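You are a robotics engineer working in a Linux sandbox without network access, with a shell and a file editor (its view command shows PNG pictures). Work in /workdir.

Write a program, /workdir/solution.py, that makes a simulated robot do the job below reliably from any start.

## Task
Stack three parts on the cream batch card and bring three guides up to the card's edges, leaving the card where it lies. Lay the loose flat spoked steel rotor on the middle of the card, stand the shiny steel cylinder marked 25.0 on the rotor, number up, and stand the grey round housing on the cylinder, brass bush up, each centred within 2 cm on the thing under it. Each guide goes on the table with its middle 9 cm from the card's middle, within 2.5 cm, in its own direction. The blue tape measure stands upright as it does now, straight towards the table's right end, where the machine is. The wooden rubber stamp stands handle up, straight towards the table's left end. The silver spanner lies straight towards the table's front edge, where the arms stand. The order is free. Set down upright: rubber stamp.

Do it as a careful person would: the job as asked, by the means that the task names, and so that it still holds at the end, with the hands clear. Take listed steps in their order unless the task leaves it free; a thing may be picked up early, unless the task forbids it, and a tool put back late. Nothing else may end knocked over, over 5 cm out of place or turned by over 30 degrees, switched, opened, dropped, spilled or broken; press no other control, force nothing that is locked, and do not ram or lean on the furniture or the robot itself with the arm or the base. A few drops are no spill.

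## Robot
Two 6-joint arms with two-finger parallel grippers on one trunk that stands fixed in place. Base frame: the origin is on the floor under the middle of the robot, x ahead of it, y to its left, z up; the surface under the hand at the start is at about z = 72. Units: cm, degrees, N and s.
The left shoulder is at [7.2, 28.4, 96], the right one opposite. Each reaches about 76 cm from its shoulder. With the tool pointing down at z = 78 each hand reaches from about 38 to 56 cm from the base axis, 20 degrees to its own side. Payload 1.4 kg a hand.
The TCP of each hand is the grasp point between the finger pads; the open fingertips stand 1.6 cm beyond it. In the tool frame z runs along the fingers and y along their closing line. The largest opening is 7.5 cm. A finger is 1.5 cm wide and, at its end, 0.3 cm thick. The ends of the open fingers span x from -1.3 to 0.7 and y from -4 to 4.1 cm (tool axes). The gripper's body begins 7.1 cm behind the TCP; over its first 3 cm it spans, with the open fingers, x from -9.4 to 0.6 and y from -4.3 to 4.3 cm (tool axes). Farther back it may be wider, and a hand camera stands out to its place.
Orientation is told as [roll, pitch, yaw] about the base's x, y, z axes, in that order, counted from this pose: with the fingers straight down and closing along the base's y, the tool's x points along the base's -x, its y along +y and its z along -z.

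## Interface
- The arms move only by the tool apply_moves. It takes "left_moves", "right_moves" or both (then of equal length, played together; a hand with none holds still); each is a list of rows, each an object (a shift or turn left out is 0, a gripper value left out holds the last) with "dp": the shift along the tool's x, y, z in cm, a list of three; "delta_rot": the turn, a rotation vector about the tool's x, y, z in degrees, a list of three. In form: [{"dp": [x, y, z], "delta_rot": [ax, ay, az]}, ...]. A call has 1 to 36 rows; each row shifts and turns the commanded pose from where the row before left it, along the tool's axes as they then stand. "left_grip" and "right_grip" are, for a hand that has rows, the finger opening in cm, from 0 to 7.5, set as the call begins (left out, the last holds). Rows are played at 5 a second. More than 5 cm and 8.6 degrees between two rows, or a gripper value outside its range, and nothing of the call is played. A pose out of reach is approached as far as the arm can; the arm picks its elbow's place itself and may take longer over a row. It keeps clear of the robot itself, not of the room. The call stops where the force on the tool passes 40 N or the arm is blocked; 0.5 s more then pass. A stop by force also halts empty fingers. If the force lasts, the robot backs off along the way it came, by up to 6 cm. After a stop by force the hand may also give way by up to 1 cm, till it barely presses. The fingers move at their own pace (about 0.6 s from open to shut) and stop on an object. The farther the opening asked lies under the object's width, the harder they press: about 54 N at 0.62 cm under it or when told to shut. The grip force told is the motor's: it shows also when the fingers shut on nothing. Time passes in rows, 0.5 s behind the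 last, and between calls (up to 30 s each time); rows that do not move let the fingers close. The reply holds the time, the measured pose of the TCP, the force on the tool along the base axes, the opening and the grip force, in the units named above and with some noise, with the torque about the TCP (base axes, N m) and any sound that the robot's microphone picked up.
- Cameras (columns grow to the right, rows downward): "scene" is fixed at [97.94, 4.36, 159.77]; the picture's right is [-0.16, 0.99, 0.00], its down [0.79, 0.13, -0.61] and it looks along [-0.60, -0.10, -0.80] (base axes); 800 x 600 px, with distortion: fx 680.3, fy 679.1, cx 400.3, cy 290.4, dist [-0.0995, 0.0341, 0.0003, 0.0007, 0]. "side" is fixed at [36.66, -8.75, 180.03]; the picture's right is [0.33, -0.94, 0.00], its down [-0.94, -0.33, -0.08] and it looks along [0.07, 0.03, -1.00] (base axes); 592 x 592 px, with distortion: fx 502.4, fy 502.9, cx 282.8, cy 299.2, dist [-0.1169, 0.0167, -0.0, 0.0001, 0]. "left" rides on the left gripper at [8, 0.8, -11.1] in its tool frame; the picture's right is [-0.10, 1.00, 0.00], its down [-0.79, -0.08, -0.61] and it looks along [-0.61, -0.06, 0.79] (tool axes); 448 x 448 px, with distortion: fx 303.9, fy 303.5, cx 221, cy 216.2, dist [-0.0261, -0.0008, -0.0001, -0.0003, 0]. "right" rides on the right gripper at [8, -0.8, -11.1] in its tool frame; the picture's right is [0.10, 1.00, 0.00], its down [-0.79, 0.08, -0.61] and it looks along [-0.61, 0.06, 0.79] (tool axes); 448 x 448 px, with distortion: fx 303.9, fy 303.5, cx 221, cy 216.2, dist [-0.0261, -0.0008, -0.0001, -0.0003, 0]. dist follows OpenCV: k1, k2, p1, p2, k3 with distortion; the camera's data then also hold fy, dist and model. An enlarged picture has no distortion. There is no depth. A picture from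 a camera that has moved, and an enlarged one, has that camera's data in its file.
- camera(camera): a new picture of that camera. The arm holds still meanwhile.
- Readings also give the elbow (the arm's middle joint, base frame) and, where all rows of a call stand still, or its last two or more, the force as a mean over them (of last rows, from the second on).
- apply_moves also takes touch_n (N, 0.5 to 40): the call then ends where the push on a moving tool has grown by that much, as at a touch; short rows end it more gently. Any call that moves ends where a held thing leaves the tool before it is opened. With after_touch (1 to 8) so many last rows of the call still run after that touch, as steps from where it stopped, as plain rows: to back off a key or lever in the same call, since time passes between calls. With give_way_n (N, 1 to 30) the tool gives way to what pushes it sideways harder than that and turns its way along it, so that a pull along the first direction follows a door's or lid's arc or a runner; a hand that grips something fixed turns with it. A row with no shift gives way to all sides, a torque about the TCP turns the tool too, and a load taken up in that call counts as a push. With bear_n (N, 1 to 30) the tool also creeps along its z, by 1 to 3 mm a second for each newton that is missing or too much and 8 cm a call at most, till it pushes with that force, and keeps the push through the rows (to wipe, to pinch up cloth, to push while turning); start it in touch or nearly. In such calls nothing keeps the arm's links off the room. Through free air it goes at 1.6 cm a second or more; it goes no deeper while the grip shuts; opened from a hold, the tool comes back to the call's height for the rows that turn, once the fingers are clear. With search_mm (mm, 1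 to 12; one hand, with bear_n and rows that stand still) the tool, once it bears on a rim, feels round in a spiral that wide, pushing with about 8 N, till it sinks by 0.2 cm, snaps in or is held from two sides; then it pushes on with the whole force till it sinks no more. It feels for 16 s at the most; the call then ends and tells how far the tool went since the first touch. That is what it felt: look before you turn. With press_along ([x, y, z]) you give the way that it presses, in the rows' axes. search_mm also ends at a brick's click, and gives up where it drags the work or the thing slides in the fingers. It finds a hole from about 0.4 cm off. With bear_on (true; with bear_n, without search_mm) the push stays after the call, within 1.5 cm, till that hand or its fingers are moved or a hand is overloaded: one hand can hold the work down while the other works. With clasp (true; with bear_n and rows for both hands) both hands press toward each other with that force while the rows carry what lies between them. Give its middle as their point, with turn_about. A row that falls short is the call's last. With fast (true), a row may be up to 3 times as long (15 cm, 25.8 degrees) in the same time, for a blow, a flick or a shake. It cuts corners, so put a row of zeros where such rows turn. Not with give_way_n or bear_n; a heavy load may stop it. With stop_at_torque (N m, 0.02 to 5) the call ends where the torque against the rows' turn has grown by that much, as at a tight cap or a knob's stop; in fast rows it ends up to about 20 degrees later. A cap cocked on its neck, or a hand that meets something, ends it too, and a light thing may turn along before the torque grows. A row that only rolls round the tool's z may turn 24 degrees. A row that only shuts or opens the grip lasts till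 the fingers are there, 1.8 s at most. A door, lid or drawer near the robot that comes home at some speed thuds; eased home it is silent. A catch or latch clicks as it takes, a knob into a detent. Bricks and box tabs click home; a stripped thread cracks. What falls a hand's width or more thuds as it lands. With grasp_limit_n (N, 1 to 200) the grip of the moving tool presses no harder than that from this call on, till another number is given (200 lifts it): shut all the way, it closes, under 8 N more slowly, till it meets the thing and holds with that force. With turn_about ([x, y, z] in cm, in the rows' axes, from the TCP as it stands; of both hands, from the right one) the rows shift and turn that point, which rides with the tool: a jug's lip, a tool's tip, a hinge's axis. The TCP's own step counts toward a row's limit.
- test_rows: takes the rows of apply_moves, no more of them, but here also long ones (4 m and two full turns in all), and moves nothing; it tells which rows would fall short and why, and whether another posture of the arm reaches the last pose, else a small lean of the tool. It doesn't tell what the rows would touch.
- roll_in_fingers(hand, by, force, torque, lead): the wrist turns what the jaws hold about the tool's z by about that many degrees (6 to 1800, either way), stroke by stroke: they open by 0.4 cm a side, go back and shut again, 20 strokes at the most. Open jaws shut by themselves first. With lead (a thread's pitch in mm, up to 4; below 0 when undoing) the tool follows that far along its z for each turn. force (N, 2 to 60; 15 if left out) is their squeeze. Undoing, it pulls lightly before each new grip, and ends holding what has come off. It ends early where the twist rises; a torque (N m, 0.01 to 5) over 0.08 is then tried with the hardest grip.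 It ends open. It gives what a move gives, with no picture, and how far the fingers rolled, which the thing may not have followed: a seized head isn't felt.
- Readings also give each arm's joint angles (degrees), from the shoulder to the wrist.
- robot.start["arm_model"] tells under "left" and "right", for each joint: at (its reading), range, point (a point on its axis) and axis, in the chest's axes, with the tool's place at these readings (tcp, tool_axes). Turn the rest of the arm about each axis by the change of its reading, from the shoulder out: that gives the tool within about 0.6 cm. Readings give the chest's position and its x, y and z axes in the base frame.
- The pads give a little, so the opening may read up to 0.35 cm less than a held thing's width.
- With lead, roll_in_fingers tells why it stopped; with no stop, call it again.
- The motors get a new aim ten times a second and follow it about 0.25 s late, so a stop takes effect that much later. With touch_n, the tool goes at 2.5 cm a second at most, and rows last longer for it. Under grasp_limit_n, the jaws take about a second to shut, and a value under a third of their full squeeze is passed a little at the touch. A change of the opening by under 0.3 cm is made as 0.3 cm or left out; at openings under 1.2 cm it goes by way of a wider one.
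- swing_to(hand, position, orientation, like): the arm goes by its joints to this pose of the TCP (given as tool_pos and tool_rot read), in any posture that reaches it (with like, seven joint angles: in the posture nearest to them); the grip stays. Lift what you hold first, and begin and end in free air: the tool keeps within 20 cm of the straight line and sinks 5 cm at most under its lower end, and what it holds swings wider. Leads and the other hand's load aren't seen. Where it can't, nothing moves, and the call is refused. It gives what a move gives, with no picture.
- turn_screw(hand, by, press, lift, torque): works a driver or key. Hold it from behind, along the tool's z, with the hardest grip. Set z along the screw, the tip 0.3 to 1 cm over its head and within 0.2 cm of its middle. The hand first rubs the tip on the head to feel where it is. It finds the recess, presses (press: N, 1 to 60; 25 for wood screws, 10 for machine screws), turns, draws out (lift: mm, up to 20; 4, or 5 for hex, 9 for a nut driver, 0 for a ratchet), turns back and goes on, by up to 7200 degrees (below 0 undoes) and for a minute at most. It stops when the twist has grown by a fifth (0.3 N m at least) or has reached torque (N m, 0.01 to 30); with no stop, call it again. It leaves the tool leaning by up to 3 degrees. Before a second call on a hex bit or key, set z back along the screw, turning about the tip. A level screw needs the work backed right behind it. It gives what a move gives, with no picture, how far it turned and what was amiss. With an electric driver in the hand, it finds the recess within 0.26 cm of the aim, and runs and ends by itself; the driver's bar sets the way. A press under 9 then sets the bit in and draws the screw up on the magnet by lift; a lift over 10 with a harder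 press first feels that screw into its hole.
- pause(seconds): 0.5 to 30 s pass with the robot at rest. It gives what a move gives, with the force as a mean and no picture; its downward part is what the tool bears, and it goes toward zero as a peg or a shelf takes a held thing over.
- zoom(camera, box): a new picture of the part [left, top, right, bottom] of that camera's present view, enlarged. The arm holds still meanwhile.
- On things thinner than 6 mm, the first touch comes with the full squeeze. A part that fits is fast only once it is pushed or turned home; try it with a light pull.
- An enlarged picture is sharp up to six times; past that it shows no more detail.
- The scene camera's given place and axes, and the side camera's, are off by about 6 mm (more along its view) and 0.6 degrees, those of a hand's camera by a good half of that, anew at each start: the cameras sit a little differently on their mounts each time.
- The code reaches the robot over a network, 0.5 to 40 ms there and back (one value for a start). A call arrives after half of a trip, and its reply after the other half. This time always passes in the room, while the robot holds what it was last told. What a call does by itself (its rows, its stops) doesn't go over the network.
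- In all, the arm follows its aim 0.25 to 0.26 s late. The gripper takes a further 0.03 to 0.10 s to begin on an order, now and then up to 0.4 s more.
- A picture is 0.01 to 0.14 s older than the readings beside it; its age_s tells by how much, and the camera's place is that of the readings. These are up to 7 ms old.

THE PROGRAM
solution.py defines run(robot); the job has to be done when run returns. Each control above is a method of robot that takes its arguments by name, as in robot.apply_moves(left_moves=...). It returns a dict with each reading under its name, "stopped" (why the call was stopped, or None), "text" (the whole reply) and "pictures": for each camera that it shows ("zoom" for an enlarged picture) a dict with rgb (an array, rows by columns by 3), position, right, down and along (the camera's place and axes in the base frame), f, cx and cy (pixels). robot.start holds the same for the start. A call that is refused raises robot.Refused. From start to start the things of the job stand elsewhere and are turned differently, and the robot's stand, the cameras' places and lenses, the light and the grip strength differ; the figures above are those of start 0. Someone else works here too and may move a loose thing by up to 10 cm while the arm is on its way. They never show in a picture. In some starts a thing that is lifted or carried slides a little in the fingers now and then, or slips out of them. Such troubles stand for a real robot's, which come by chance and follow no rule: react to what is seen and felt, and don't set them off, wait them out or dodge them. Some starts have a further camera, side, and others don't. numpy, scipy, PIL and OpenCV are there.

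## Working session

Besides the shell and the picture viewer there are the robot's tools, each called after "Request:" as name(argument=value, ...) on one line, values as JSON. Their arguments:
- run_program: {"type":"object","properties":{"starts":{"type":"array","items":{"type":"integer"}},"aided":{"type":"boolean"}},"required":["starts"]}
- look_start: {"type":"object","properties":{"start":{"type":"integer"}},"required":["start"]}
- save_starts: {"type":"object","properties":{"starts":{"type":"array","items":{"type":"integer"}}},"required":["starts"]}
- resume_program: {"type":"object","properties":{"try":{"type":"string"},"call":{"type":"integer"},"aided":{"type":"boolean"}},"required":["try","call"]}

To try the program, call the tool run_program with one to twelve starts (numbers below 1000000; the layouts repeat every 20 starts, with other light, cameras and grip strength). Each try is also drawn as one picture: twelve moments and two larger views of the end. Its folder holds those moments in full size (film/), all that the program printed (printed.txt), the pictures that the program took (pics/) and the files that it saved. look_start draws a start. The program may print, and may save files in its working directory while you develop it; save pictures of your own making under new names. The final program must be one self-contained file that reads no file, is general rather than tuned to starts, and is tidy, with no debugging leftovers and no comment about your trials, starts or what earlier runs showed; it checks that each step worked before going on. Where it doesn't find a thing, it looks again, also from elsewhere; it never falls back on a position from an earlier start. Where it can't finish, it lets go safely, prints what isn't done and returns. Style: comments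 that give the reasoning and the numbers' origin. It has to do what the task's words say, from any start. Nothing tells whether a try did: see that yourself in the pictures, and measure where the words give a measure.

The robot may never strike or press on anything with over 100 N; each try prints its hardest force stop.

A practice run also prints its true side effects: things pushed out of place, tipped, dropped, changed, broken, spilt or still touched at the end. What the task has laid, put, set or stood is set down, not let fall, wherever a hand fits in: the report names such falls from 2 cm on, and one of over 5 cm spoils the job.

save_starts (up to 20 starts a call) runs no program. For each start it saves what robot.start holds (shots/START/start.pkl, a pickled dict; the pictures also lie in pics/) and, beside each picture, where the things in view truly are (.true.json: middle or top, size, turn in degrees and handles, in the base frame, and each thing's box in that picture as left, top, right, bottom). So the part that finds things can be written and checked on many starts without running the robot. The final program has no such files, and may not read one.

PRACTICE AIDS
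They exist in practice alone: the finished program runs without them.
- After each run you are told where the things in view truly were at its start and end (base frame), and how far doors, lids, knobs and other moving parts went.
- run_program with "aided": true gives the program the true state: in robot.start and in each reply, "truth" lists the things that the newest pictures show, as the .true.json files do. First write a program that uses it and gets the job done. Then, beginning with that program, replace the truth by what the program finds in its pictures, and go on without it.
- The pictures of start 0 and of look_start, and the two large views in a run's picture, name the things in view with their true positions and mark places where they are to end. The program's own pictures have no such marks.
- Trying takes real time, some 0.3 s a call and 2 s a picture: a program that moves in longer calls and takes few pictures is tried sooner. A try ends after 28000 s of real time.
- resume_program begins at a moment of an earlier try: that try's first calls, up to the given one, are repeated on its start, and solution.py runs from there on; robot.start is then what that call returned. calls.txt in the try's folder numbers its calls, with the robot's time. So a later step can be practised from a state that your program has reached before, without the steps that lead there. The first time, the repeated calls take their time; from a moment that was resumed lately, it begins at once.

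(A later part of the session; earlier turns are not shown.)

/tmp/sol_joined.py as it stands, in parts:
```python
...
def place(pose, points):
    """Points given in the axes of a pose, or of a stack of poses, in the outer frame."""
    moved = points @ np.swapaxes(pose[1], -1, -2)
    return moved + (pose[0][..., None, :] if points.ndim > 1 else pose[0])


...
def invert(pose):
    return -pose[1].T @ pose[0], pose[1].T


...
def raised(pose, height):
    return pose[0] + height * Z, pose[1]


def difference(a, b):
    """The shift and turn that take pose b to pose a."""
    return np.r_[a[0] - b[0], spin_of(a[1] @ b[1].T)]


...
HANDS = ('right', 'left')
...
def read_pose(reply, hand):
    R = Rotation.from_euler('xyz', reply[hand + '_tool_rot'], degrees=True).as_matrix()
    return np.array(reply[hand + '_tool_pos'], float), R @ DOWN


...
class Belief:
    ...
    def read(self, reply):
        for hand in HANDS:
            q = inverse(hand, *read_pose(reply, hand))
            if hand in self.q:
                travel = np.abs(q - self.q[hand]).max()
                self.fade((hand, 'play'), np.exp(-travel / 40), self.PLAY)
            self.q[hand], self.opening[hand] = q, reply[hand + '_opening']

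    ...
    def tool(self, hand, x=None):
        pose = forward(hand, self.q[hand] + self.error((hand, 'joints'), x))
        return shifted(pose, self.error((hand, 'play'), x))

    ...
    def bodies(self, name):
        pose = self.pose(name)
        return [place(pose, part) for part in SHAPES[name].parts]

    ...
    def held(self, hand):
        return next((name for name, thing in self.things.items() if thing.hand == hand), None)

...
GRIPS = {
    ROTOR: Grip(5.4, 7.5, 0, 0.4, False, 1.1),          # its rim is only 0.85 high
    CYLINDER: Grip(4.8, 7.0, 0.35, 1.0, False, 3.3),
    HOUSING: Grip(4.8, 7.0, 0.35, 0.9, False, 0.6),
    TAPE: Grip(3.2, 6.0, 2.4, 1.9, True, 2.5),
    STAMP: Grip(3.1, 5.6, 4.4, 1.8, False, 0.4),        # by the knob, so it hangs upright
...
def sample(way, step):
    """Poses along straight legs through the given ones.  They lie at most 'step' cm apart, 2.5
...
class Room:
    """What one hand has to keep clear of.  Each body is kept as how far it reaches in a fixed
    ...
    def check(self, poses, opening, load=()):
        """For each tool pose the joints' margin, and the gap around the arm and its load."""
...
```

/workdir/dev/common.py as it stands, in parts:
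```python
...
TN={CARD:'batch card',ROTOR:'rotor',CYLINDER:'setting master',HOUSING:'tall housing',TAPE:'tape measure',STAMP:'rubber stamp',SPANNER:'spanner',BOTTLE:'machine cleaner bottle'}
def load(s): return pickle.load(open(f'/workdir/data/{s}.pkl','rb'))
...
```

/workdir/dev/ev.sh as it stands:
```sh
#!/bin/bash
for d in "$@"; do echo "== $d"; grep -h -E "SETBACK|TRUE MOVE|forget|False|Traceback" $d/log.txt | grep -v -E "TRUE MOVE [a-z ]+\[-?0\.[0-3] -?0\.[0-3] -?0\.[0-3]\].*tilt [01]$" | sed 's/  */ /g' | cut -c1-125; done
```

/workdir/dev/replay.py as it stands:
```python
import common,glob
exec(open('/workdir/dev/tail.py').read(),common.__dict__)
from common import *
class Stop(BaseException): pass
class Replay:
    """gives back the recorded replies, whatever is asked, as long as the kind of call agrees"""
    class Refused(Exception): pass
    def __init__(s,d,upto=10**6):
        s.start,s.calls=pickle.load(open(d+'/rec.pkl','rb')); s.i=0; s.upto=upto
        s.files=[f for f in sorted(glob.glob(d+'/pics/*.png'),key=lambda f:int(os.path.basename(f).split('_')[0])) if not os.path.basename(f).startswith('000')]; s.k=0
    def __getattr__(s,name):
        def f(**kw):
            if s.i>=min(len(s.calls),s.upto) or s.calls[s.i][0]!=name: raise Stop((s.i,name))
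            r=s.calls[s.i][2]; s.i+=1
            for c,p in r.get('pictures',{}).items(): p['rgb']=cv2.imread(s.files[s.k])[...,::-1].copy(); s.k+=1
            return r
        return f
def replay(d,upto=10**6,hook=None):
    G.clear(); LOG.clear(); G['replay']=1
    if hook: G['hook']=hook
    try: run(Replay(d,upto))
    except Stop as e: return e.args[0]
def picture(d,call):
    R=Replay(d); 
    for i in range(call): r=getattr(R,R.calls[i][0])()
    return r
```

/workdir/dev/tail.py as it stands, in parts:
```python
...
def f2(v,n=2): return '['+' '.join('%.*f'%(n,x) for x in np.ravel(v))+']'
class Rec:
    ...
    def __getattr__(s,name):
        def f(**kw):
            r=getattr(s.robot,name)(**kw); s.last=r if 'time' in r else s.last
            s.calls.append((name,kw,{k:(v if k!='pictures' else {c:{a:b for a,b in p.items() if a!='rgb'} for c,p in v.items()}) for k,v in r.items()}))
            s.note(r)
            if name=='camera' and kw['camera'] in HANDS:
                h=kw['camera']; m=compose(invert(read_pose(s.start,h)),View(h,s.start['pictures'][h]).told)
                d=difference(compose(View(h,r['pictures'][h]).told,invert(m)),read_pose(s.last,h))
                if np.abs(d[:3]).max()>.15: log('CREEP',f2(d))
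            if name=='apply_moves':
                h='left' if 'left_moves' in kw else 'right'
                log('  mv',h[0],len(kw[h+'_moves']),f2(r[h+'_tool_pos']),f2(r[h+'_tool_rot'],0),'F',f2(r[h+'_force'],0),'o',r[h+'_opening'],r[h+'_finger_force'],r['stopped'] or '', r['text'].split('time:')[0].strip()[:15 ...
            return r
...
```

Request:
run_program(starts=[55,56,57,58,59,60,61,63,71,62,67,73], aided=true)

```text
start 55: the program ran to its end; ended at 308 s after 183 calls; force stops 0; side effects: none; picture: runs/014_start55/film.png
truly, at the start (base frame, cm): rotor middle [34.6, -18.6, 72.6], turned 74.0 degrees; batch card middle [56.7, -16.0, 72.0], turned -90.0 degrees; setting master middle [37.3, 7.6, 73.2], turned 49.0 degrees; tall housing middle [50.0, -30.1, 73.5], turned -90.0 degrees; tape measure middle [39.5, -25.8, 75.3], turned 0.0 degrees; stores table top [42.0, 0.0, 72.0], turned -90.0 degrees; rubber stamp middle [33.4, 18.2, 75.9], turned 0.0 degrees; spanner middle [40.9, -10.8, 72.4], turned -90.0 degrees; brass bush middle [50.0, -30.1, 74.3], turned -90.0 degrees; machine cleaner bottle middle [56.0, 29.9, 83.2], turned -150.0 degrees; machine cleaner bottle trigger middle [58.7, 31.4, 90.0], turned to -0.0 degrees (shut 0.0, open 20.0); parts scale tare button middle [29.4, 42.4, 73.9], slid to -0.0 (shut 0.0, open 0.2)
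truly, at the end (base frame, cm): rotor middle [56.3, -16.1, 72.6], turned 128.0 degrees; batch card middle [56.7, -16.0, 72.0], turned -90.0 degrees; setting master middle [56.5, -16.0, 74.5], turned 25.0 degrees; tall housing middle [56.5, -15.9, 77.2], turned -74.0 degrees; tape measure middle [56.6, -25.0, 75.3], turned 1.0 degrees; stores table top [42.0, 0.0, 72.0], turned -90.0 degrees; rubber stamp middle [56.1, -7.5, 75.9], turned 1.0 degrees; spanner middle [47.2, -16.2, 72.4], turned -90.0 degrees; parts scale tare button middle [29.4, 42.4, 73.9], slid to -0.0 (shut 0.0, open 0.2); parts scale middle [38.0, 47.9, 72.9], turned -90.0 degrees; machine cleaner bottle trigger middle [58.7, 31.4, 90.0], turned to -0.0 degrees (shut 0.0, open 20.0); machine cleaner bottle middle [56.0, 29.9, 83.2], turned -150.0 degrees; brass bush middle [56.5, -15.9, 78.0], turned -74.0 degrees
truly, parts that move: machine cleaner bottle trigger turns from 0 (shut) to 20 (open) degrees: -0 at the start, -0 to -0 on the way, -0 at the end; parts scale tare button slides from 0 (shut) to 2 (open) mm: -0 at the start, -0 to -0 on the way, -0 at the end
All six things are in place.
true: rot 0.4, cyl 0.2, hou 0.1, tap 0.1, rub 0.8, spa 0.5
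calls 183, time 308, cpu 44

start 56: the program ran to its end; ended at 304 s after 175 calls; force stops 0; side effects: none; picture: runs/014_start56/film.png
truly, at the start (base frame, cm): rotor middle [38.2, -27.7, 72.6], turned 82.0 degrees; batch card middle [57.2, -15.2, 72.0], turned -90.0 degrees; setting master middle [29.1, -1.5, 73.2], turned -24.0 degrees; tall housing middle [50.0, -46.6, 73.5], turned -90.0 degrees; tape measure middle [42.0, -36.3, 75.3], turned 0.0 degrees; stores table top [42.0, -5.0, 72.0], turned -90.0 degrees; rubber stamp middle [44.9, -9.7, 75.9], turned 0.0 degrees; spanner middle [28.6, -31.5, 72.4], turned -90.0 degrees; parts scale tare button middle [29.4, 25.9, 73.9], slid to -0.0 (shut 0.0, open 0.2); machine cleaner bottle middle [56.0, 13.4, 83.2], turned -150.0 degrees; machine cleaner bottle trigger middle [58.7, 15.0, 90.0], turned to -0.0 degrees (shut 0.0, open 20.0); brass bush middle [50.0, -46.6, 74.3], turned -90.0 degrees; parts scale middle [38.0, 31.4, 72.9], turned -90.0 degrees
truly, at the end (base frame, cm): rotor middle [56.5, -15.4, 72.6], turned 138.0 degrees; batch card middle [57.2, -15.2, 72.0], turned -90.0 degrees; setting master middle [56.7, -15.3, 74.5], turned -75.0 degrees; tall housing middle [56.8, -15.2, 77.2], turned -51.0 degrees; tape measure middle [57.1, -24.2, 75.3], turned 3.0 degrees; stores table top [42.0, -5.0, 72.0], turned -90.0 degrees; rubber stamp middle [56.9, -6.4, 75.9], turned 1.0 degrees; spanner middle [48.0, -15.4, 72.4], turned -89.0 degrees; parts scale tare button middle [29.4, 25.9, 73.9], slid to -0.0 (shut 0.0, open 0.2); parts scale middle [38.0, 31.4, 72.9], turned -90.0 degrees; brass bush middle [56.8, -15.2, 78.0], turned -51.0 degrees
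truly, parts that move: parts scale tare button slides from 0 (shut) to 2 (open) mm: -0 at the start, -0 to -0 on the way, -0 at the end; machine cleaner bottle trigger turns from 0 (shut) to 20 (open) degrees: -0 at the start, -0 to -0 on the way, -0 at the end
All six things are in place.
true: rot 0.7, cyl 0.2, hou 0.1, tap 0.1, rub 0.4, spa 0.3
calls 175, time 303, cpu 45

start 57: the program ran to its end; ended at 318 s after 184 calls; force stops 0; side effects: none; picture: runs/014_start57/film.png
truly, at the start (base frame, cm): rotor middle [36.7, -22.4, 72.6], turned 138.0 degrees; batch card middle [46.7, -18.7, 72.0], turned -90.0 degrees; setting master middle [40.4, 9.9, 73.2], turned -121.0 degrees; tall housing middle [55.0, -33.6, 73.5], turned -90.0 degrees; tape measure middle [38.8, -34.3, 75.3], turned 0.0 degrees; stores table top [47.0, 0.0, 72.0], turned -90.0 degrees; rubber stamp middle [54.9, 15.1, 75.9], turned 0.0 degrees; spanner middle [28.3, -4.0, 72.4], turned -90.0 degrees; brass bush middle [55.0, -33.6, 74.3], turned -90.0 degrees; parts scale tare button middle [34.4, 38.9, 73.9], slid to -0.0 (shut 0.0, open 0.2); machine cleaner bottle middle [61.0, 26.3, 83.2], turned -150.0 degrees; machine cleaner bottle trigger middle [63.7, 27.8, 90.0], turned to -0.0 degrees (shut 0.0, open 20.0)
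truly, at the end (base frame, cm): rotor middle [46.4, -18.8, 72.6], turned 138.0 degrees; batch card middle [46.7, -18.8, 72.0], turned -90.0 degrees; setting master middle [46.6, -18.8, 74.5], turned -152.0 degrees; tall housing middle [46.6, -18.7, 77.2], turned -67.0 degrees; tape measure middle [46.7, -27.6, 75.3], turned 0.0 degrees; stores table top [47.0, 0.0, 72.0], turned -90.0 degrees; rubber stamp middle [46.4, -9.6, 75.9], turned -4.0 degrees; spanner middle [37.6, -18.9, 72.4], turned -90.0 degrees; parts scale tare button middle [34.4, 38.9, 73.9], slid to -0.0 (shut 0.0, open 0.2); parts scale middle [43.0, 44.4, 72.9], turned -90.0 degrees; brass bush middle [46.6, -18.7, 78.0], turned -67.0 degrees; machine cleaner bottle trigger middle [63.7, 27.8, 90.0], turned to -0.0 degrees (shut 0.0, open 20.0)
truly, parts that move: parts scale tare button slides from 0 (shut) to 2 (open) mm: -0 at the start, -0 to -0 on the way, -0 at the end; machine cleaner bottle trigger turns from 0 (shut) to 20 (open) degrees: -0 at the start, -0 to -0 on the way, -0 at the end
All six things are in place.
true: rot 0.3, cyl 0.2, hou 0.1, tap 0.2, rub 0.4, spa 0.1
calls 184, time 317, cpu 48

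start 58: the program ran to its end; ended at 324 s after 187 calls; force stops 0; side effects: none; picture: runs/014_start58/film.png
truly, at the start (base frame, cm): rotor middle [46.3, -19.2, 72.6], turned -17.0 degrees; batch card middle [64.1, -4.4, 72.0], turned -90.0 degrees; setting master middle [51.1, -3.0, 73.2], turned 63.0 degrees; tall housing middle [60.0, -35.9, 73.5], turned -90.0 degrees; tape measure middle [51.0, -28.3, 75.3], turned 0.0 degrees; stores table top [52.0, 0.0, 72.0], turned -90.0 degrees; rubber stamp middle [54.3, 8.7, 75.9], turned 0.0 degrees; spanner middle [36.1, -0.9, 72.4], turned -90.0 degrees; brass bush middle [60.0, -35.9, 74.3], turned -90.0 degrees; parts scale tare button middle [39.4, 36.6, 73.9], slid to -0.0 (shut 0.0, open 0.2); machine cleaner bottle middle [66.0, 24.1, 83.2], turned -150.0 degrees; machine cleaner bottle trigger middle [68.7, 25.6, 90.0], turned to -0.0 degrees (shut 0.0, open 20.0); parts scale middle [48.0, 42.1, 72.9], turned -90.0 degrees
truly, at the end (base frame, cm): rotor middle [63.8, -4.4, 72.6], turned 13.0 degrees; batch card middle [64.1, -4.4, 72.0], turned -90.0 degrees; setting master middle [63.7, -4.5, 74.5], turned 43.0 degrees; tall housing middle [63.7, -4.5, 77.2], turned -58.0 degrees; tape measure middle [63.9, -13.3, 75.3], turned 7.0 degrees; stores table top [52.0, 0.0, 72.0], turned -90.0 degrees; rubber stamp middle [64.1, 4.6, 75.9], turned -2.0 degrees; spanner middle [55.0, -4.4, 72.4], turned -91.0 degrees; parts scale tare button middle [39.4, 36.6, 73.9], slid to -0.0 (shut 0.0, open 0.2); parts scale middle [48.0, 42.1, 72.9], turned -90.0 degrees
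truly, parts that move: parts scale tare button slides from 0 (shut) to 2 (open) mm: -0 at the start, -0 to -0 on the way, -0 at the end; machine cleaner bottle trigger turns from 0 (shut) to 20 (open) degrees: -0 at the start, -0 to -0 on the way, -0 at the end
All six things are in place.
true: rot 0.3, cyl 0.1, hou 0.0, tap 0.2, rub 0.0, spa 0.1
calls 187, time 323, cpu 36

start 59: the program ran to its end; ended at 319 s after 186 calls; force stops 0; side effects: none; picture: runs/014_start59/film.png
truly, at the start (base frame, cm): rotor middle [39.8, -39.5, 72.6], turned -104.0 degrees; batch card middle [47.9, -24.2, 72.0], turned -90.0 degrees; setting master middle [39.0, 7.2, 73.2], turned -131.0 degrees; tall housing middle [50.0, -45.8, 73.5], turned -90.0 degrees; tape measure middle [39.0, -31.6, 75.3], turned 0.0 degrees; stores table top [42.0, -5.0, 72.0], turned -90.0 degrees; rubber stamp middle [29.3, 5.5, 75.9], turned 0.0 degrees; spanner middle [26.9, -18.5, 72.4], turned -90.0 degrees; parts scale tare button middle [29.4, 26.7, 73.9], slid to -0.0 (shut 0.0, open 0.2); machine cleaner bottle middle [56.0, 14.1, 83.2], turned -150.0 degrees; machine cleaner bottle trigger middle [58.7, 15.6, 90.0], turned to -0.0 degrees (shut 0.0, open 20.0); parts scale middle [38.0, 32.2, 72.9], turned -90.0 degrees; brass bush middle [50.0, -45.8, 74.3], turned -90.0 degrees
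truly, at the end (base frame, cm): rotor middle [47.8, -24.2, 72.6], turned -43.0 degrees; batch card middle [47.9, -24.2, 72.0], turned -90.0 degrees; setting master middle [48.0, -24.2, 74.5], turned -165.0 degrees; tall housing middle [48.1, -24.1, 77.2], turned -61.0 degrees; tape measure middle [48.1, -33.2, 75.3], turned 0.0 degrees; stores table top [42.0, -5.0, 72.0], turned -90.0 degrees; rubber stamp middle [48.0, -15.2, 75.9], turned -3.0 degrees; spanner middle [39.2, -23.8, 72.4], turned -89.0 degrees; parts scale tare button middle [29.4, 26.7, 73.9], slid to -0.0 (shut 0.0, open 0.2); parts scale middle [38.0, 32.2, 72.9], turned -90.0 degrees; brass bush middle [48.1, -24.1, 78.0], turned -61.0 degrees
truly, parts that move: parts scale tare button slides from 0 (shut) to 2 (open) mm: -0 at the start, -0 to -0 on the way, -0 at the end; machine cleaner bottle trigger turns from 0 (shut) to 20 (open) degrees: -0 at the start, -0 to -0 on the way, -0 at the end
All six things are in place.
true: rot 0.1, cyl 0.2, hou 0.1, tap 0.2, rub 0.1, spa 0.5
calls 186, time 318, cpu 48

start 60: the program ran to its end; ended at 416 s after 256 calls; force stops 0; side effects: none; picture: runs/014_start60/film.png
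truly, at the start (base frame, cm): rotor middle [47.5, -26.4, 72.6], turned 21.0 degrees; batch card middle [63.8, -24.7, 72.0], turned -90.0 degrees; setting master middle [44.5, -11.9, 73.2], turned -33.0 degrees; tall housing middle [55.0, -42.2, 73.5], turned -90.0 degrees; tape measure middle [47.6, -36.1, 75.3], turned 0.0 degrees; stores table top [47.0, 0.0, 72.0], turned -90.0 degrees; rubber stamp middle [36.1, 13.8, 75.9], turned 0.0 degrees; spanner middle [35.4, -13.8, 72.4], turned -90.0 degrees; parts scale tare button middle [34.4, 30.3, 73.9], slid to -0.0 (shut 0.0, open 0.2); machine cleaner bottle middle [61.0, 17.7, 83.2], turned -150.0 degrees; brass bush middle [55.0, -42.2, 74.3], turned -90.0 degrees; machine cleaner bottle trigger middle [63.7, 19.3, 90.0], turned to -0.0 degrees (shut 0.0, open 20.0); parts scale middle [43.0, 35.8, 72.9], turned -90.0 degrees
truly, at the end (base frame, cm): rotor middle [63.2, -24.8, 72.6], turned 24.0 degrees; batch card middle [63.8, -24.7, 72.0], turned -90.0 degrees; setting master middle [63.5, -24.9, 74.5], turned -52.0 degrees; tall housing middle [63.3, -24.8, 77.2], turned -69.0 degrees; tape measure middle [63.5, -33.7, 75.3], turned 4.0 degrees; stores table top [47.0, 0.0, 72.0], turned -90.0 degrees; rubber stamp middle [63.2, -16.1, 75.9], turned -5.0 degrees; spanner middle [54.5, -24.9, 72.4], turned 90.0 degrees; parts scale tare button middle [34.4, 30.3, 73.9], slid to -0.0 (shut 0.0, open 0.2); parts scale middle [43.0, 35.8, 72.9], turned -90.0 degrees
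truly, parts that move: parts scale tare button slides from 0 (shut) to 2 (open) mm: -0 at the start, -0 to -0 on the way, -0 at the end; machine cleaner bottle trigger turns from 0 (shut) to 20 (open) degrees: -0 at the start, -0 to -0 on the way, -0 at the end
Setback: the spanner has slipped out of the fingers
Setback: there is no clear way for the right hand
Setback: there is no clear way for the right hand
All six things are in place.
true: rot 0.6, cyl 0.3, hou 0.2, tap 0.3, rub 0.7, spa 0.4
calls 256, time 415, cpu 67

start 61: the program ran to its end; ended at 317 s after 185 calls; force stops 0; side effects: none; picture: runs/014_start61/film.png
truly, at the start (base frame, cm): rotor middle [41.2, -19.3, 72.6], turned 119.0 degrees; batch card middle [55.6, -5.7, 72.0], turned -90.0 degrees; setting master middle [45.7, 2.0, 73.2], turned 9.0 degrees; tall housing middle [55.0, -37.0, 73.5], turned -90.0 degrees; tape measure middle [44.0, -33.2, 75.3], turned 0.0 degrees; stores table top [47.0, 0.0, 72.0], turned -90.0 degrees; rubber stamp middle [38.3, 26.1, 75.9], turned 0.0 degrees; spanner middle [28.7, -6.5, 72.4], turned -90.0 degrees; parts scale tare button middle [34.4, 35.5, 73.9], slid to -0.0 (shut 0.0, open 0.2); brass bush middle [55.0, -37.0, 74.3], turned -90.0 degrees; machine cleaner bottle middle [61.0, 23.0, 83.2], turned -150.0 degrees; machine cleaner bottle trigger middle [63.7, 24.5, 90.0], turned to -0.0 degrees (shut 0.0, open 20.0)
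truly, at the end (base frame, cm): rotor middle [54.9, -6.1, 72.6], turned 129.0 degrees; batch card middle [55.6, -5.7, 72.0], turned -90.0 degrees; setting master middle [55.1, -6.0, 74.5], turned -2.0 degrees; tall housing middle [54.9, -6.1, 77.2], turned -71.0 degrees; tape measure middle [55.4, -14.7, 75.3], turned 6.0 degrees; stores table top [47.0, 0.0, 72.0], turned -90.0 degrees; rubber stamp middle [55.2, 3.4, 75.9], turned 0.0 degrees; spanner middle [46.7, -5.2, 72.4], turned -86.0 degrees; parts scale tare button middle [34.4, 35.5, 73.9], slid to -0.0 (shut 0.0, open 0.2); parts scale middle [43.0, 41.0, 72.9], turned -90.0 degrees
truly, parts that move: parts scale tare button slides from 0 (shut) to 2 (open) mm: -0 at the start, -0 to -0 on the way, -0 at the end; machine cleaner bottle trigger turns from 0 (shut) to 20 (open) degrees: -0 at the start, -0 to -0 on the way, -0 at the end
All six things are in place.
true: rot 0.8, cyl 0.2, hou 0.2, tap 0.2, rub 0.4, spa 0.5
calls 185, time 316, cpu 42

start 63: the program ran to its end; ended at 313 s after 178 calls; force stops 0; side effects: none; picture: runs/014_start63/film.png
truly, at the start (base frame, cm): rotor middle [45.6, -10.4, 72.6], turned 132.0 degrees; batch card middle [66.3, -7.3, 72.0], turned -90.0 degrees; setting master middle [36.7, -0.7, 73.2], turned -141.0 degrees; tall housing middle [60.0, -32.5, 73.5], turned -90.0 degrees; tape measure middle [51.9, -28.4, 75.3], turned 0.0 degrees; stores table top [52.0, 5.0, 72.0], turned -90.0 degrees; rubber stamp middle [59.8, 13.7, 75.9], turned 0.0 degrees; spanner middle [33.8, -18.8, 72.4], turned -90.0 degrees; brass bush middle [60.0, -32.5, 74.3], turned -90.0 degrees; parts scale tare button middle [39.4, 40.0,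 73.9], slid to -0.0 (shut 0.0, open 0.2); machine cleaner bottle middle [66.0, 27.4, 83.2], turned -150.0 degrees; machine cleaner bottle trigger middle [68.7, 28.9, 90.0], turned to -0.0 degrees (shut 0.0, open 20.0)
truly, at the end (base frame, cm): rotor middle [66.0, -7.5, 72.6], turned 136.0 degrees; batch card middle [66.3, -7.3, 72.0], turned -90.0 degrees; setting master middle [65.9, -7.6, 74.5], turned -174.0 degrees; tall housing middle [65.7, -7.6, 77.2], turned -25.0 degrees; tape measure middle [65.9, -16.3, 75.3], turned 6.0 degrees; stores table top [52.0, 5.0, 72.0], turned -90.0 degrees; rubber stamp middle [66.0, 1.7, 75.9], turned 0.0 degrees; spanner middle [57.0, -7.3, 72.4], turned -93.0 degrees; parts scale tare button middle [39.4, 40.0, 73.9], slid to -0.0 (shut 0.0, open 0.2); parts scale middle [48.0, 45.5, 72.9], turned -90.0 degrees
truly, parts that move: parts scale tare button slides from 0 (shut) to 2 (open) mm: -0 at the start, -0 to -0 on the way, -0 at the end; machine cleaner bottle trigger turns from 0 (shut) to 20 (open) degrees: -0 at the start, -0 to -0 on the way, -0 at the end
All six things are in place.
true: rot 0.4, cyl 0.1, hou 0.2, tap 0.4, rub 0.3, spa 0.3
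calls 178, time 312, cpu 40

start 71: the program ran to its end; ended at 408 s after 231 calls; force stops 0; side effects: none; picture: runs/014_start71/film.png
truly, at the start (base frame, cm): rotor middle [42.2, -23.4, 72.6], turned -15.0 degrees; batch card middle [51.9, -7.2, 72.0], turned -90.0 degrees; setting master middle [29.4, 8.2, 73.2], turned -142.0 degrees; tall housing middle [50.0, -35.6, 73.5], turned -90.0 degrees; tape measure middle [27.2, -41.9, 75.3], turned 0.0 degrees; stores table top [42.0, -5.0, 72.0], turned -90.0 degrees; rubber stamp middle [27.1, 16.9, 75.9], turned 0.0 degrees; spanner middle [24.6, -18.8, 72.4], turned -90.0 degrees; brass bush middle [50.0, -35.6, 74.3], turned -90.0 degrees; machine cleaner bottle middle [56.0, 24.4, 83.2], turned -150.0 degrees; machine cleaner bottle trigger middle [58.7, 25.9, 90.0], turned to -0.0 degrees (shut 0.0, open 20.0); parts scale tare button middle [29.4, 36.9, 73.9], slid to -0.0 (shut 0.0, open 0.2)
truly, at the end (base frame, cm): rotor middle [51.4, -7.4, 72.6], turned 3.0 degrees; batch card middle [51.9, -7.2, 72.0], turned -90.0 degrees; setting master middle [51.4, -7.3, 74.5], turned 153.0 degrees; tall housing middle [51.3, -7.2, 77.2], turned -54.0 degrees; tape measure middle [51.7, -16.0, 75.3], turned 1.0 degrees; stores table top [42.0, -5.0, 72.0], turned -90.0 degrees; rubber stamp middle [51.7, 1.7, 75.9], turned -9.0 degrees; spanner middle [42.8, -7.1, 72.4], turned -87.0 degrees; parts scale tare button middle [29.4, 36.9, 73.9], slid to -0.0 (shut 0.0, open 0.2); parts scale middle [38.0, 42.4, 72.9], turned -90.0 degrees; machine cleaner bottle trigger middle [58.7, 25.9, 90.0], turned to -0.0 degrees (shut 0.0, open 20.0); machine cleaner bottle middle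 [56.0, 24.4, 83.2], turned -150.0 degrees; brass bush middle [51.3, -7.2, 78.0], turned -54.0 degrees
truly, parts that move: machine cleaner bottle trigger turns from 0 (shut) to 20 (open) degrees: -0 at the start, -0 to -0 on the way, -0 at the end; parts scale tare button slides from 0 (shut) to 2 (open) mm: -0 at the start, -0 to -0 on the way, -0 at the end
All six things are in place.
true: rot 0.5, cyl 0.1, hou 0.1, tap 0.3, rub 0.2, spa 0.1
calls 231, time 407, cpu 48

start 62: the program ran to its end; ended at 309 s after 179 calls; force stops 0; side effects: none; picture: runs/014_start62/film.png
truly, at the start (base frame, cm): rotor middle [50.6, -15.8, 72.6], turned 112.0 degrees; batch card middle [52.4, -1.0, 72.0], turned -90.0 degrees; setting master middle [41.5, 10.5, 73.2], turned -76.0 degrees; tall housing middle [60.0, -30.1, 73.5], turned -90.0 degrees; tape measure middle [46.4, -28.5, 75.3], turned 0.0 degrees; stores table top [52.0, 5.0, 72.0], turned -90.0 degrees; rubber stamp middle [61.7, 22.1, 75.9], turned 0.0 degrees; spanner middle [36.9, -14.6, 72.4], turned -90.0 degrees; brass bush middle [60.0, -30.1, 74.3], turned -90.0 degrees; parts scale tare button middle [39.4, 42.4, 73.9], slid to -0.0 (shut 0.0, open 0.2)
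truly, at the end (base frame, cm): rotor middle [51.6, -1.4, 72.6], turned 129.0 degrees; batch card middle [52.4, -1.0, 72.0], turned -90.0 degrees; setting master middle [51.7, -1.3, 74.5], turned -90.0 degrees; tall housing middle [51.9, -1.2, 77.2], turned -79.0 degrees; tape measure middle [52.3, -10.0, 75.3], turned 6.0 degrees; stores table top [52.0, 5.0, 72.0], turned -90.0 degrees; rubber stamp middle [52.3, 7.7, 75.9], turned -2.0 degrees; spanner middle [43.5, -0.9, 72.4], turned -87.0 degrees; parts scale tare button middle [39.4, 42.4, 73.9], slid to -0.0 (shut 0.0, open 0.2); parts scale middle [48.0, 47.9, 72.9], turned -90.0 degrees
truly, parts that move: parts scale tare button slides from 0 (shut) to 2 (open) mm: -0 at the start, -0 to -0 on the way, -0 at the end; machine cleaner bottle trigger turns from 0 (shut) to 20 (open) degrees: -0 at the start, -0 to -0 on the way, -0 at the end
All six things are in place.
true: rot 0.9, cyl 0.1, hou 0.2, tap 0.1, rub 0.3, spa 0.1
calls 179, time 308, cpu 44

start 67: the program ran to its end; ended at 610 s after 398 calls; force stops 0; side effects: none; picture: runs/014_start67/film.png
truly, at the start (base frame, cm): rotor middle [31.7, -36.0, 72.6], turned 131.0 degrees; batch card middle [56.5, -27.7, 72.0], turned -90.0 degrees; setting master middle [35.5, 4.8, 73.2], turned 76.0 degrees; tall housing middle [55.0, -41.6, 73.5], turned -90.0 degrees; tape measure middle [45.5, -38.0, 75.3], turned 0.0 degrees; stores table top [47.0, 0.0, 72.0], turned -90.0 degrees; rubber stamp middle [49.6, 15.8, 75.9], turned 0.0 degrees; spanner middle [44.1, -21.9, 72.4], turned -90.0 degrees; brass bush middle [55.0, -41.6, 74.3], turned -90.0 degrees; parts scale tare button middle [34.4, 30.9,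 73.9], slid to -0.0 (shut 0.0, open 0.2); machine cleaner bottle middle [61.0, 18.4, 83.2], turned -150.0 degrees; machine cleaner bottle trigger middle [63.7, 19.9, 90.0], turned to -0.0 degrees (shut 0.0, open 20.0); parts scale middle [43.0, 36.4, 72.9], turned -90.0 degrees
truly, at the end (base frame, cm): rotor middle [56.0, -27.7, 72.6], turned 172.0 degrees; batch card middle [56.5, -27.7, 72.0], turned -90.0 degrees; setting master middle [56.0, -27.7, 74.5], turned 25.0 degrees; tall housing middle [55.8, -27.7, 77.2], turned -72.0 degrees; tape measure middle [56.6, -36.7, 75.3], turned 3.0 degrees; stores table top [47.0, 0.0, 72.0], turned -90.0 degrees; rubber stamp middle [55.8, -19.1, 75.9], turned -2.0 degrees; spanner middle [47.4, -27.6, 72.4], turned -88.0 degrees; parts scale tare button middle [34.4, 30.9, 73.9], slid to -0.0 (shut 0.0, open 0.2); parts scale middle [43.0, 36.4, 72.9], turned -90.0 degrees; brass bush middle [55.8, -27.7, 78.0], turned -72.0 degrees
truly, parts that move: parts scale tare button slides from 0 (shut) to 2 (open) mm: -0 at the start, -0 to -0 on the way, -0 at the end; machine cleaner bottle trigger turns from 0 (shut) to 20 (open) degrees: -0 at the start, -0 to -0 on the way, -0 at the end
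Setback: there is no clear way for the right hand
Setback: there is no clear way for the right hand
Setback: there is no clear way for the right hand
Setback: there is no clear way for the right hand
Setback: there is no clear way for the right hand
Setback: there is no clear way for the right hand
Setback: there is no clear way for the right hand
Setback: there is no clear way for the right hand
Setback: there is no clear way for the right hand
All six things are in place.
true: rot 0.5, cyl 0.0, hou 0.2, tap 0.1, rub 0.8, spa 0.1
calls 398, time 609, cpu 104

start 73: the program ran to its end; ended at 362 s after 214 calls; force stops 0; side effects: none; picture: runs/014_start73/film.png
truly, at the start (base frame, cm): rotor middle [46.5, -29.5, 72.6], turned 110.0 degrees; batch card middle [61.0, -11.0, 72.0], turned -90.0 degrees; setting master middle [46.0, -8.0, 73.2], turned 0.0 degrees; tall housing middle [55.0, -42.5, 73.5], turned -90.0 degrees; tape measure middle [31.2, -32.6, 75.3], turned 0.0 degrees; stores table top [47.0, -5.0, 72.0], turned -90.0 degrees; rubber stamp middle [30.1, 12.1, 75.9], turned 0.0 degrees; spanner middle [34.0, -20.3, 72.4], turned -90.0 degrees; parts scale tare button middle [34.4, 30.0, 73.9], slid to -0.0 (shut 0.0, open 0.2); machine cleaner bottle middle [61.0, 17.5, 83.2], turned -150.0 degrees; machine cleaner bottle trigger middle [63.7, 19.0, 90.0], turned to -0.0 degrees (shut 0.0, open 20.0); brass bush middle [55.0, -42.5, 74.3], turned -90.0 degrees; parts scale middle [43.0, 35.5, 72.9], turned -90.0 degrees
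truly, at the end (base frame, cm): rotor middle [60.4, -11.2, 72.6], turned 150.0 degrees; batch card middle [61.0, -11.0, 72.0], turned -90.0 degrees; setting master middle [60.6, -11.1, 74.5], turned -11.0 degrees; tall housing middle [60.5, -11.3, 77.2], turned -54.0 degrees; tape measure middle [60.5, -20.0, 75.3], turned 0.0 degrees; stores table top [47.0, -5.0, 72.0], turned -90.0 degrees; rubber stamp middle [60.6, -2.5, 75.9], turned -10.0 degrees; spanner middle [52.2, -10.8, 72.4], turned -91.0 degrees; parts scale tare button middle [34.4, 30.0, 73.9], slid to -0.0 (shut 0.0, open 0.2); parts scale middle [43.0, 35.5, 72.9], turned -90.0 degrees
truly, parts that move: parts scale tare button slides from 0 (shut) to 2 (open) mm: -0 at the start, -0 to -0 on the way, -0 at the end; machine cleaner bottle trigger turns from 0 (shut) to 20 (open) degrees: -0 at the start, -0 to -0 on the way, -0 at the end
All six things are in place.
true: rot 0.6, cyl 0.2, hou 0.2, tap 0.5, rub 0.6, spa 0.3
calls 214, time 361, cpu 46
```

```bash
cd /workdir && dev/ev.sh runs/014_* | grep -v "no clear way"; for s in 60 67; do echo; grep -E "SETBACK|pick_up|put_down|unload|let_go|find_missing" runs/014_start$s/log.txt | sed 's/  */ /g' | cut -c1-80 | tail -n +13 | tr '\n' ';'; done
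```

```text
== runs/014_start55
159 274.1 TRUE MOVE spanner [-0.5 0.0 0.0] yaw -90.0 -90.0 tilt 1
== runs/014_start56
152 269.7 TRUE MOVE spanner [-0.6 0.0 0.0] yaw -90.0 -90.0 tilt 1
== runs/014_start57
176 309.0 TRUE MOVE spanner [0.0 0.0 -0.4] yaw -90.0 -90.0 tilt 1
== runs/014_start58
== runs/014_start59
== runs/014_start60
 78 141.7 TRUE MOVE housing [-0.1 -0.8 0.0] yaw -90.0 -86.0 tilt 1
165 287.8 forget spanner
165 287.8 SETBACK the spanner has slipped out of the fingers
== runs/014_start61
161 282.7 TRUE MOVE spanner [-0.4 0.0 0.0] yaw -90.0 -90.0 tilt 1
== runs/014_start62
== runs/014_start63
 53 100.6 see right cylinde False s0.81 m0.12 d[-0.02 -0.03 0.12] sd0.18 err[0.45 0.48 0.00] tilt 1/2
 83 150.4 TRUE MOVE cylinder [-0.1 0.0 0.1] yaw -174.0 -174.0 tilt 11
 85 153.4 TRUE MOVE cylinder [0.1 0.0 0.0] yaw -174.0 -174.0 tilt 7
 86 155.2 TRUE MOVE housing [0.2 0.1 -0.4] yaw -26.0 -25.0 tilt 0
156 280.3 TRUE MOVE spanner [-0.4 0.0 0.0] yaw -90.0 -90.0 tilt 1
== runs/014_start67
301 487.2 forget spanner
322 516.8 TRUE MOVE spanner [-0.5 0.0 0.0] yaw -88.0 -88.0 tilt 1
354 547.8 forget spanner
374 574.8 TRUE MOVE spanner [-0.6 -0.1 0.0] yaw -87.0 -86.0 tilt 1
== runs/014_start71
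137 243.8 TRUE MOVE spanner [-0.9 0.0 0.0] yaw -90.0 -91.0 tilt 1
== runs/014_start73
148 254.8 TRUE MOVE spanner [0.2 -0.1 -0.5] yaw -90.0 -91.0 tilt 1

118 206.8 let_go right;124 217.1 pick_up rubber stamp None right h15 t30 c2.3;136 238.7 put_down rubber stamp;145 253.7 let_go right;151 263.7 pick_up spanner None right h90 t10 c0.7;163 283.9 put_down spanner;165 287.8 SETBACK the spanner has slipped out of the fingers;170 290.9 find_missing;176 290.9 pick_up spanner None right h94 t10 c0.7;190 320.9 put_down spanner;191 320.9 SETBACK there is no clear way for the right hand;195 320.9 unload right;195 320.9 put_down spanner;196 320.9 SETBACK there is no clear way for the right hand;200 320.9 unload right;200 320.9 put_down spanner;212 344.3 let_go right;218 353.1 pick_up spanner None right h87 t10 c0.7;232 377.4 put_down spanner;244 401.6 let_go right;
119 212.1 let_go right;124 220.5 pick_up rubber stamp None right h15 t45 c2.8;135 240.9 put_down rubber stamp;145 258.0 let_go right;151 268.2 pick_up spanner None right h89 t10 c1.0;164 291.9 put_down spanner;175 309.1 let_go right;184 322.7 pick_up spanner None right h90 t10 c1.0;197 344.7 put_down spanner;207 360.1 let_go right;216 373.6 pick_up spanner None right h90 t10 c1.0;231 399.7 put_down spanner;232 399.7 SETBACK there is no clear way for the right hand;236 399.7 unload right;236 399.7 put_down spanner;246 417.8 let_go right;255 431.4 pick_up spanner None right h90 t10 c1.0;269 455.6 put_down spanner;270 455.6 SETBACK there is no clear way for the right hand;274 455.6 unload right;274 455.6 put_down spanner;275 455.6 SETBACK there is no clear way for the right hand;280 462.2 unload right;280 462.2 put_down spanner;281 462.2 SETBACK there is no clear way for the right hand;285 462.2 unload right;285 462.2 put_down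 spanner;286 462.2 SETBACK there is no clear way for the right hand;290 462.2 unload right;290 462.2 let_go right;301 487.2 find_missing;307 487.2 pick_up spanner None right h91 t10 c1.0;323 519.2 put_down spanner;324 519.2 SETBACK there is no clear way for the right hand;328 519.2 unload right;328 519.2 put_down spanner;329 519.2 SETBACK there is no clear way for the right hand;333 519.2 unload right;333 519.2 put_down spanner;334 519.2 SETBACK there is no clear way for the right hand;338 519.2 unload right;338 519.2 put_down spanner;339 519.2 SETBACK there is no clear way for the right hand;343 519.2 unload right;343 519.2 let_go right;354 547.8 find_missing;360 547.8 pick_up spanner None right h91 t10 c1.0;375 577.2 put_down spanner;387 597.0 let_go right;
```

```bash
cd /workdir && awk '$1>=73 && $1<=88' runs/014_start63/log.txt | sed 's/  */ /g' | cut -c1-120 | grep -v -E "see (right|scene) (tape|card|rubber|rotor|spanner)"; echo; awk '$1>=172 && $1<=184 || $1>=230 && $1<=232' runs/014_start67/log.txt | sed 's/  */ /g'| cut -c1-130 | grep -v -E "see (right|scene) (tape|rubber|cylind|rotor|housing)"
```

```text
 73 131.8 see right housing True s0.71 m0.83 d[-0.01 -0.01 -0.20] sd0.41 err[0.30 -0.02 -0.23] tilt 5/0
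 74 136.9 mv r 21 [65.48 -7.93 79.57] [2 -45 20] F [-8 -2 0] o 4.68 51.3 miss[-0.09 -0.11 -0.17]
 75 136.9 see right housing True s0.66 m0.69 d[0.22 0.10 -0.35] sd0.59 err[0.62 0.79 -0.59] tilt 10/5
 75 136.9 see right cylinde True s0.98 m0.60 d[-0.12 0.20 0.07] sd0.28 err[0.26 0.32 -0.05]
 76 140.2 mv r 12 [64.73 -7.92 79.17] [2 -54 20] F [8 2 -4] o 4.68 50.8 miss[-0.18 -0.01 -0.09]
 77 140.2 see right housing True s0.62 m0.79 d[-0.31 -0.11 0.12] sd0.31 err[0.58 0.45 -0.23] tilt 0/14
 77 140.2 see right cylinde True s0.96 m0.06 d[0.05 0.04 0.14] sd0.21 err[0.28 0.29 -0.04]
 78 142.6 mv r 8 [65.03 -7.87 78.35] [2 -54 20] F [-5 -2 1] o 4.68 51.4 miss[-0.25 -0.10 -0.15]
 79 144.8 mv r 8 [65.26 -7.64 78.54] [2 -54 20] F [-5 -2 1] o 4.68 51.1 miss[-0.15 0.08 -0.02]
 80 144.8 see right housing True s0.71 m0.79 d[-0.00 -0.01 0.06] sd0.22 err[0.54 0.40 -0.44] tilt 0/14
 80 144.8 see right cylinde True s0.96 m0.19 d[-0.00 -0.09 -0.11] sd0.14 err[0.28 0.27 -0.06]
 81 147.3 mv r 8 [65.20 -7.88 78.05] [2 -54 20] F [0 -0 1] o 4.68 51.0 miss[-0.07 -0.04 0.10]
 81 147.3 let_go right cylinder
 81 147.3 touch_down
 82 148.8 mv r 5 [65.06 -7.87 77.88] [2 -54 20] F [-1 0 3] o 4.68 51.2 
 83 150.4 TRUE MOVE cylinder [-0.1 0.0 0.1] yaw -174.0 -174.0 tilt 11
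 83 150.4 mv r 5 [64.88 -7.89 77.65] [2 -53 20] F [2 1 4] o 4.68 50.9 
 84 151.9 mv r 5 [64.85 -7.85 77.65] [2 -54 20] F [1 1 4] o 4.68 50.5 
 85 153.4 TRUE MOVE cylinder [0.1 0.0 0.0] yaw -174.0 -174.0 tilt 7
 85 153.4 mv r 5 [65.04 -7.72 77.92] [2 -54 20] F [1 0 -1] o 4.68 50.5 
 86 155.2 TRUE MOVE cylinder [0.1 0.1 -0.1] yaw -174.0 -174.0 tilt 0
 86 155.2 TRUE MOVE housing [0.2 0.1 -0.4] yaw -26.0 -25.0 tilt 0
 86 155.2 mv r 4 [65.16 -7.74 78.00] [2 -55 20] F [6 2 -1] o 6.38 0.1 
 87 159.3 mv r 18 [58.49 -10.27 82.94] [2 -54 20] F [4 0 -1] o 6.38 0.1 miss[-0.12 -0.01 0.01]
 88 159.3 see right housing True s0.81 m0.62 d[0.52 0.06 0.03] sd0.70 err[0.43 0.29 -0.03]
 88 159.3 see right cylinde True s0.91 m0.58 d[0.03 -0.10 -0.03] sd0.23 err[0.25 0.27 -0.06]
 88 159.3 pick_up tape measure None right h-3 t35 c2.1

172 304.4 mv r 8 [47.48 -27.93 75.10] [-9 -4 94] F [-3 -1 1] o 1.25 52.9 miss[0.04 -0.19 0.10]
173 304.4 see right spanner True s0.80 m0.75 d[0.03 0.02 -0.04] sd0.23 err[-0.47 0.41 -0.67] y-1 tilt 8/9
173 304.4 see right card True s0.97 m0.70 d[-0.00 0.04 0.01] sd0.10 err[-0.38 -0.11 0.01] y-0
174 307.0 mv r 8 [47.24 -28.05 74.88] [-9 -4 94] F [-2 0 1] o 1.25 53.2 miss[-0.16 -0.16 0.09]
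175 309.1 mv r 8 [47.39 -27.98 74.84] [-9 -4 94] F [-4 -1 0] o 1.25 52.9 miss[-0.09 -0.17 0.10]
175 309.1 let_go right
175 309.1 touch_down
176 310.7 mv r 5 [46.79 -28.00 74.45] [-8 -5 94] F [0 0 2] o 1.25 53.3 
177 312.2 mv r 5 [46.55 -28.01 74.30] [-8 -5 94] F [0 0 2] o 1.25 52.8 
178 313.8 mv r 5 [46.21 -27.88 74.06] [-8 -5 94] F [-3 -1 2] o 1.25 53.4 
179 315.3 mv r 5 [46.04 -27.86 73.89] [-8 -5 94] F [2 0 1] o 1.25 52.2 
180 316.9 mv r 5 [46.00 -27.82 73.82] [-8 -5 94] F [1 1 3] o 1.25 52.8 
181 318.4 mv r 5 [46.06 -27.92 73.88] [-8 -5 94] F [1 1 -0] o 1.25 52.9 
182 320.0 TRUE MOVE spanner [0.0 0.0 -0.1] yaw -88.0 -88.0 tilt 1
182 320.0 mv r 4 [46.38 -27.88 73.99] [-8 -5 94] F [1 0 -1] o 2.92 0.1 
183 322.7 mv r 11 [45.43 -28.39 77.72] [-8 -5 94] F [-0 0 -2] o 2.92 0.1 miss[-0.47 -0.04 -0.17]
184 322.7 see right spanner True s0.86 m0.81 d[-0.04 -0.41 -0.05] sd0.65 err[-0.49 -0.02 0.05] y-2
184 322.7 see right card True s0.96 m0.70 d[-0.02 -0.05 0.04] sd0.13 err[-0.38 -0.09 0.01] y-0
184 322.7 pick_up spanner None right h90 t10 c1.0
230 397.3 mv r 4 [45.85 -27.88 73.75] [-1 -9 92] F [3 -1 0] o 1.25 53.4 
230 397.3 hold spanner err[-0.36 0.20 0.05] y-2
231 399.7 mv r 9 [45.69 -27.90 75.67] [-0 -9 92] F [1 1 -3] o 1.25 53.0 miss[-0.16 -0.01 -0.09]
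231 399.7 put_down spanner
232 399.7 see right spanner True s0.71 m0.78 d[0.06 -0.26 0.10] sd0.41 err[-0.56 -0.03 0.23] y-3 tilt 2/1
232 399.7 see right card True s0.98 m0.70 d[-0.02 -0.09 0.03] sd0.19 err[-0.36 -0.05 0.03] y-0
232 399.7 SETBACK there is no clear way for the right hand
```

```bash
cd /workdir/dev && cat > t_slide.py <<'E'
# true motion of held things against the tool as read
from common import *
import glob
for d in sys.argv[1:]:
    st,calls=pickle.load(open(d+'/rec.pkl','rb')); out=[]; last=st; held={}
    for i,(n,kw,r) in enumerate(calls):
        if 'time' in r: last=r
        T={}
        for t in r.get('truth') or []:
            if 'centre' in t and t['centre'][0]<73: T.setdefault(t['name'],t)
        for h in HANDS:
            p,R=read_pose(last,h)
            if last[h+'_finger_force']<20 or last[h+'_opening']<.5: held.pop(h,None); continue
            c=[(np.linalg.norm(np.subtract(T[TN[k]]['centre'],p)),k) for k in GRIPS if TN[k] in T and abs(GRIPS[k].width-last[h+'_opening'])<.6]
            if not c or min(c)[0]>6: continue
            k=held[h][0] if h in held else min(c)[1]
            if TN[k] not in T: continue
            t=T[TN[k]]; rel=R.T@(np.array(t['centre'])-p)
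            if h not in held: held[h]=[k,rel,R.T@Z,0,p]; continue
            e=t['tilt']-np.degrees(np.arccos(np.clip((R@held[h][2])[2],-1,1))); dd=rel-held[h][1]; mv=np.linalg.norm(p-held[h][4])
            if abs(e-held[h][3])>3.5 or np.linalg.norm(dd)>.3+.045*mv: out.append('%d %s d%s tilt%+.0f mv%.0f'%(i+1,k[:4],np.round(dd,1),e,mv))
            held[h][1],held[h][3],held[h][4]=rel,e,p
    if out: print(d[8:],'; '.join(out).replace('  ',' '))
E
python3 t_slide.py ../runs/009* ../runs/010* ../runs/01[234]*
cat > t_route.py <<'E'
from replay import *
o=common.plan_route
def pr(B,hand,goal,opening,ground):
    w=o(B,hand,goal,opening,ground)
    if w is None:
        room,start,name=Room(B,hand,alone=False),B.tool(hand),B.held(hand); load=[place(invert(start),b) for b in B.bodies(name)] if name else []
        print(f2(start[0]),f2(goal[0]),f2(difference(goal,start)[3:],0))
        for r in (0,4):
            m,g=room.check(sample([start,raised(start,r),raised(goal,r),goal],2),opening,load); print('m',f2(m,0),'g',f2(g,1))
        raise Stop(0)
    return w
common.plan_route=pr
replay(sys.argv[1])
E
git stash list >/dev/null 2>&1; export OMP_NUM_THREADS=1; python3 t_route.py ../runs/014_start60 > /tmp/a.txt 2>&1 & python3 t_route.py ../runs/014_start67 >/tmp/b.txt 2>&1; wait; cat /tmp/a.txt /tmp/b.txt | cut -c1-400
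```

```text
010_start11 87 hous d[0.4 0. 1.8] tilt+2 mv3; 192 tape d[-0.1 -0.  2. ] tilt-0 mv2
012_start44 81 hous d[ 0.4 -0.1 1.2] tilt+8 mv15; 83 hous d[-0.1 -0.  0. ] tilt-2 mv1
013_start47 20 roto d[ 0.2 -0.  0.6] tilt+0 mv2
013_start52 102 tape d[ 1. -0. 2.] tilt+0 mv2; 169 span d[-0.2 0.3 0.1] tilt-1 mv1
013_start53 55 cyli d[-0.3 -0. -0.2] tilt-0 mv0; 205 tape d[-0.2 -0.3 -0.1] tilt-0 mv0
014_start58 64 cyli d[-0.3 -0.1 -0. ] tilt-0 mv0
014_start60 234 span d[-1.1 -0.3 -0.1] tilt+0 mv11
014_start63 55 cyli d[-0.3 0.1 -0.2] tilt+0 mv0
014_start71 47 cyli d[0.2 0.2 0.7] tilt-0 mv2
Setback: the spanner has slipped out of the fingers
[47.32 -20.79 75.83] [54.69 -24.57 76.14] [-12 -4 176]
m [28 24 19 14 9 4 -1 -6 -11 -16 -21 -26 -31 -36 -41 -46 -52 -57 -62 -67 -62 -56 -51 -46 -40 -35 -30 -24 -19 -14 -8 -3 2 8 13 18 22 23] g [6.0 6.0 6.0 6.0 6.0 6.0 6.0 -9.0 -9.0 -9.0 -9.0 -9.0 -9.0 -9.0 -9.0 -9.0 -9.0 -9.0 -9.0 -9.0 -9.0 -9.0 -9.0 -9.0 -9.0 -9.0 -9.0 -9.0 -9.0 -9.0 -9.0 2.4 2.7 3.1 3.5 3.9 4.0 3.7]
m [29 29 29 24 19 14 9 4 -1 -6 -11 -16 -21 -26 -31 -36 -41 -46 -52 -57 -62 -67 -62 -56 -51 -46 -40 -35 -30 -24 -19 -14 -8 -3 2 8 13 18 23 23 23 23] g [6.0 6.0 6.0 6.0 6.0 6.0 6.0 6.0 6.0 -9.0 -9.0 -9.0 -9.0 -9.0 -9.0 -9.0 -9.0 -9.0 -9.0 -9.0 -9.0 -9.0 -9.0 -9.0 -9.0 -9.0 -9.0 -9.0 -9.0 -9.0 -9.0 -9.0 -9.0 4.0 4.3 4.6 5.1 5.2 4.4 3.7 3.7 3.7]
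[45.03 -28.13 75.67] [46.94 -27.53 75.88] [-11 -3 177]
m [25 21 17 12 7 2 -3 -7 -12 -17 -22 -27 -32 -37 -42 -47 -52 -57 -62 -67 -62 -57 -52 -46 -41 -36 -31 -26 -20 -15 -10 -5 1 6 11 16 20 22] g [4.8 4.7 4.7 4.5 3.8 3.3 2.7 -9.0 -9.0 -9.0 -9.0 -9.0 -9.0 -9.0 -9.0 -9.0 -9.0 -9.0 -9.0 -9.0 -9.0 -9.0 -9.0 -9.0 -9.0 -9.0 -9.0 -9.0 -9.0 -9.0 -9.0 1.5 1.9 2.3 2.8 3.3 3.7 3.9]
m [26 26 26 21 17 12 7 2 -3 -7 -12 -17 -22 -27 -32 -37 -42 -47 -52 -57 -62 -67 -62 -57 -52 -46 -41 -36 -31 -25 -20 -15 -10 -4 1 6 11 16 22 22 22 22] g [5.4 6.0 6.0 6.0 5.6 4.9 4.3 3.8 3.3 -9.0 -9.0 -9.0 -9.0 -9.0 -9.0 -9.0 -9.0 -9.0 -9.0 -9.0 -9.0 -9.0 -9.0 -9.0 -9.0 -9.0 -9.0 -9.0 -9.0 -9.0 -9.0 -9.0 -9.0 3.0 3.5 3.9 4.4 4.6 5.0 4.4 4.1 3.9]
```

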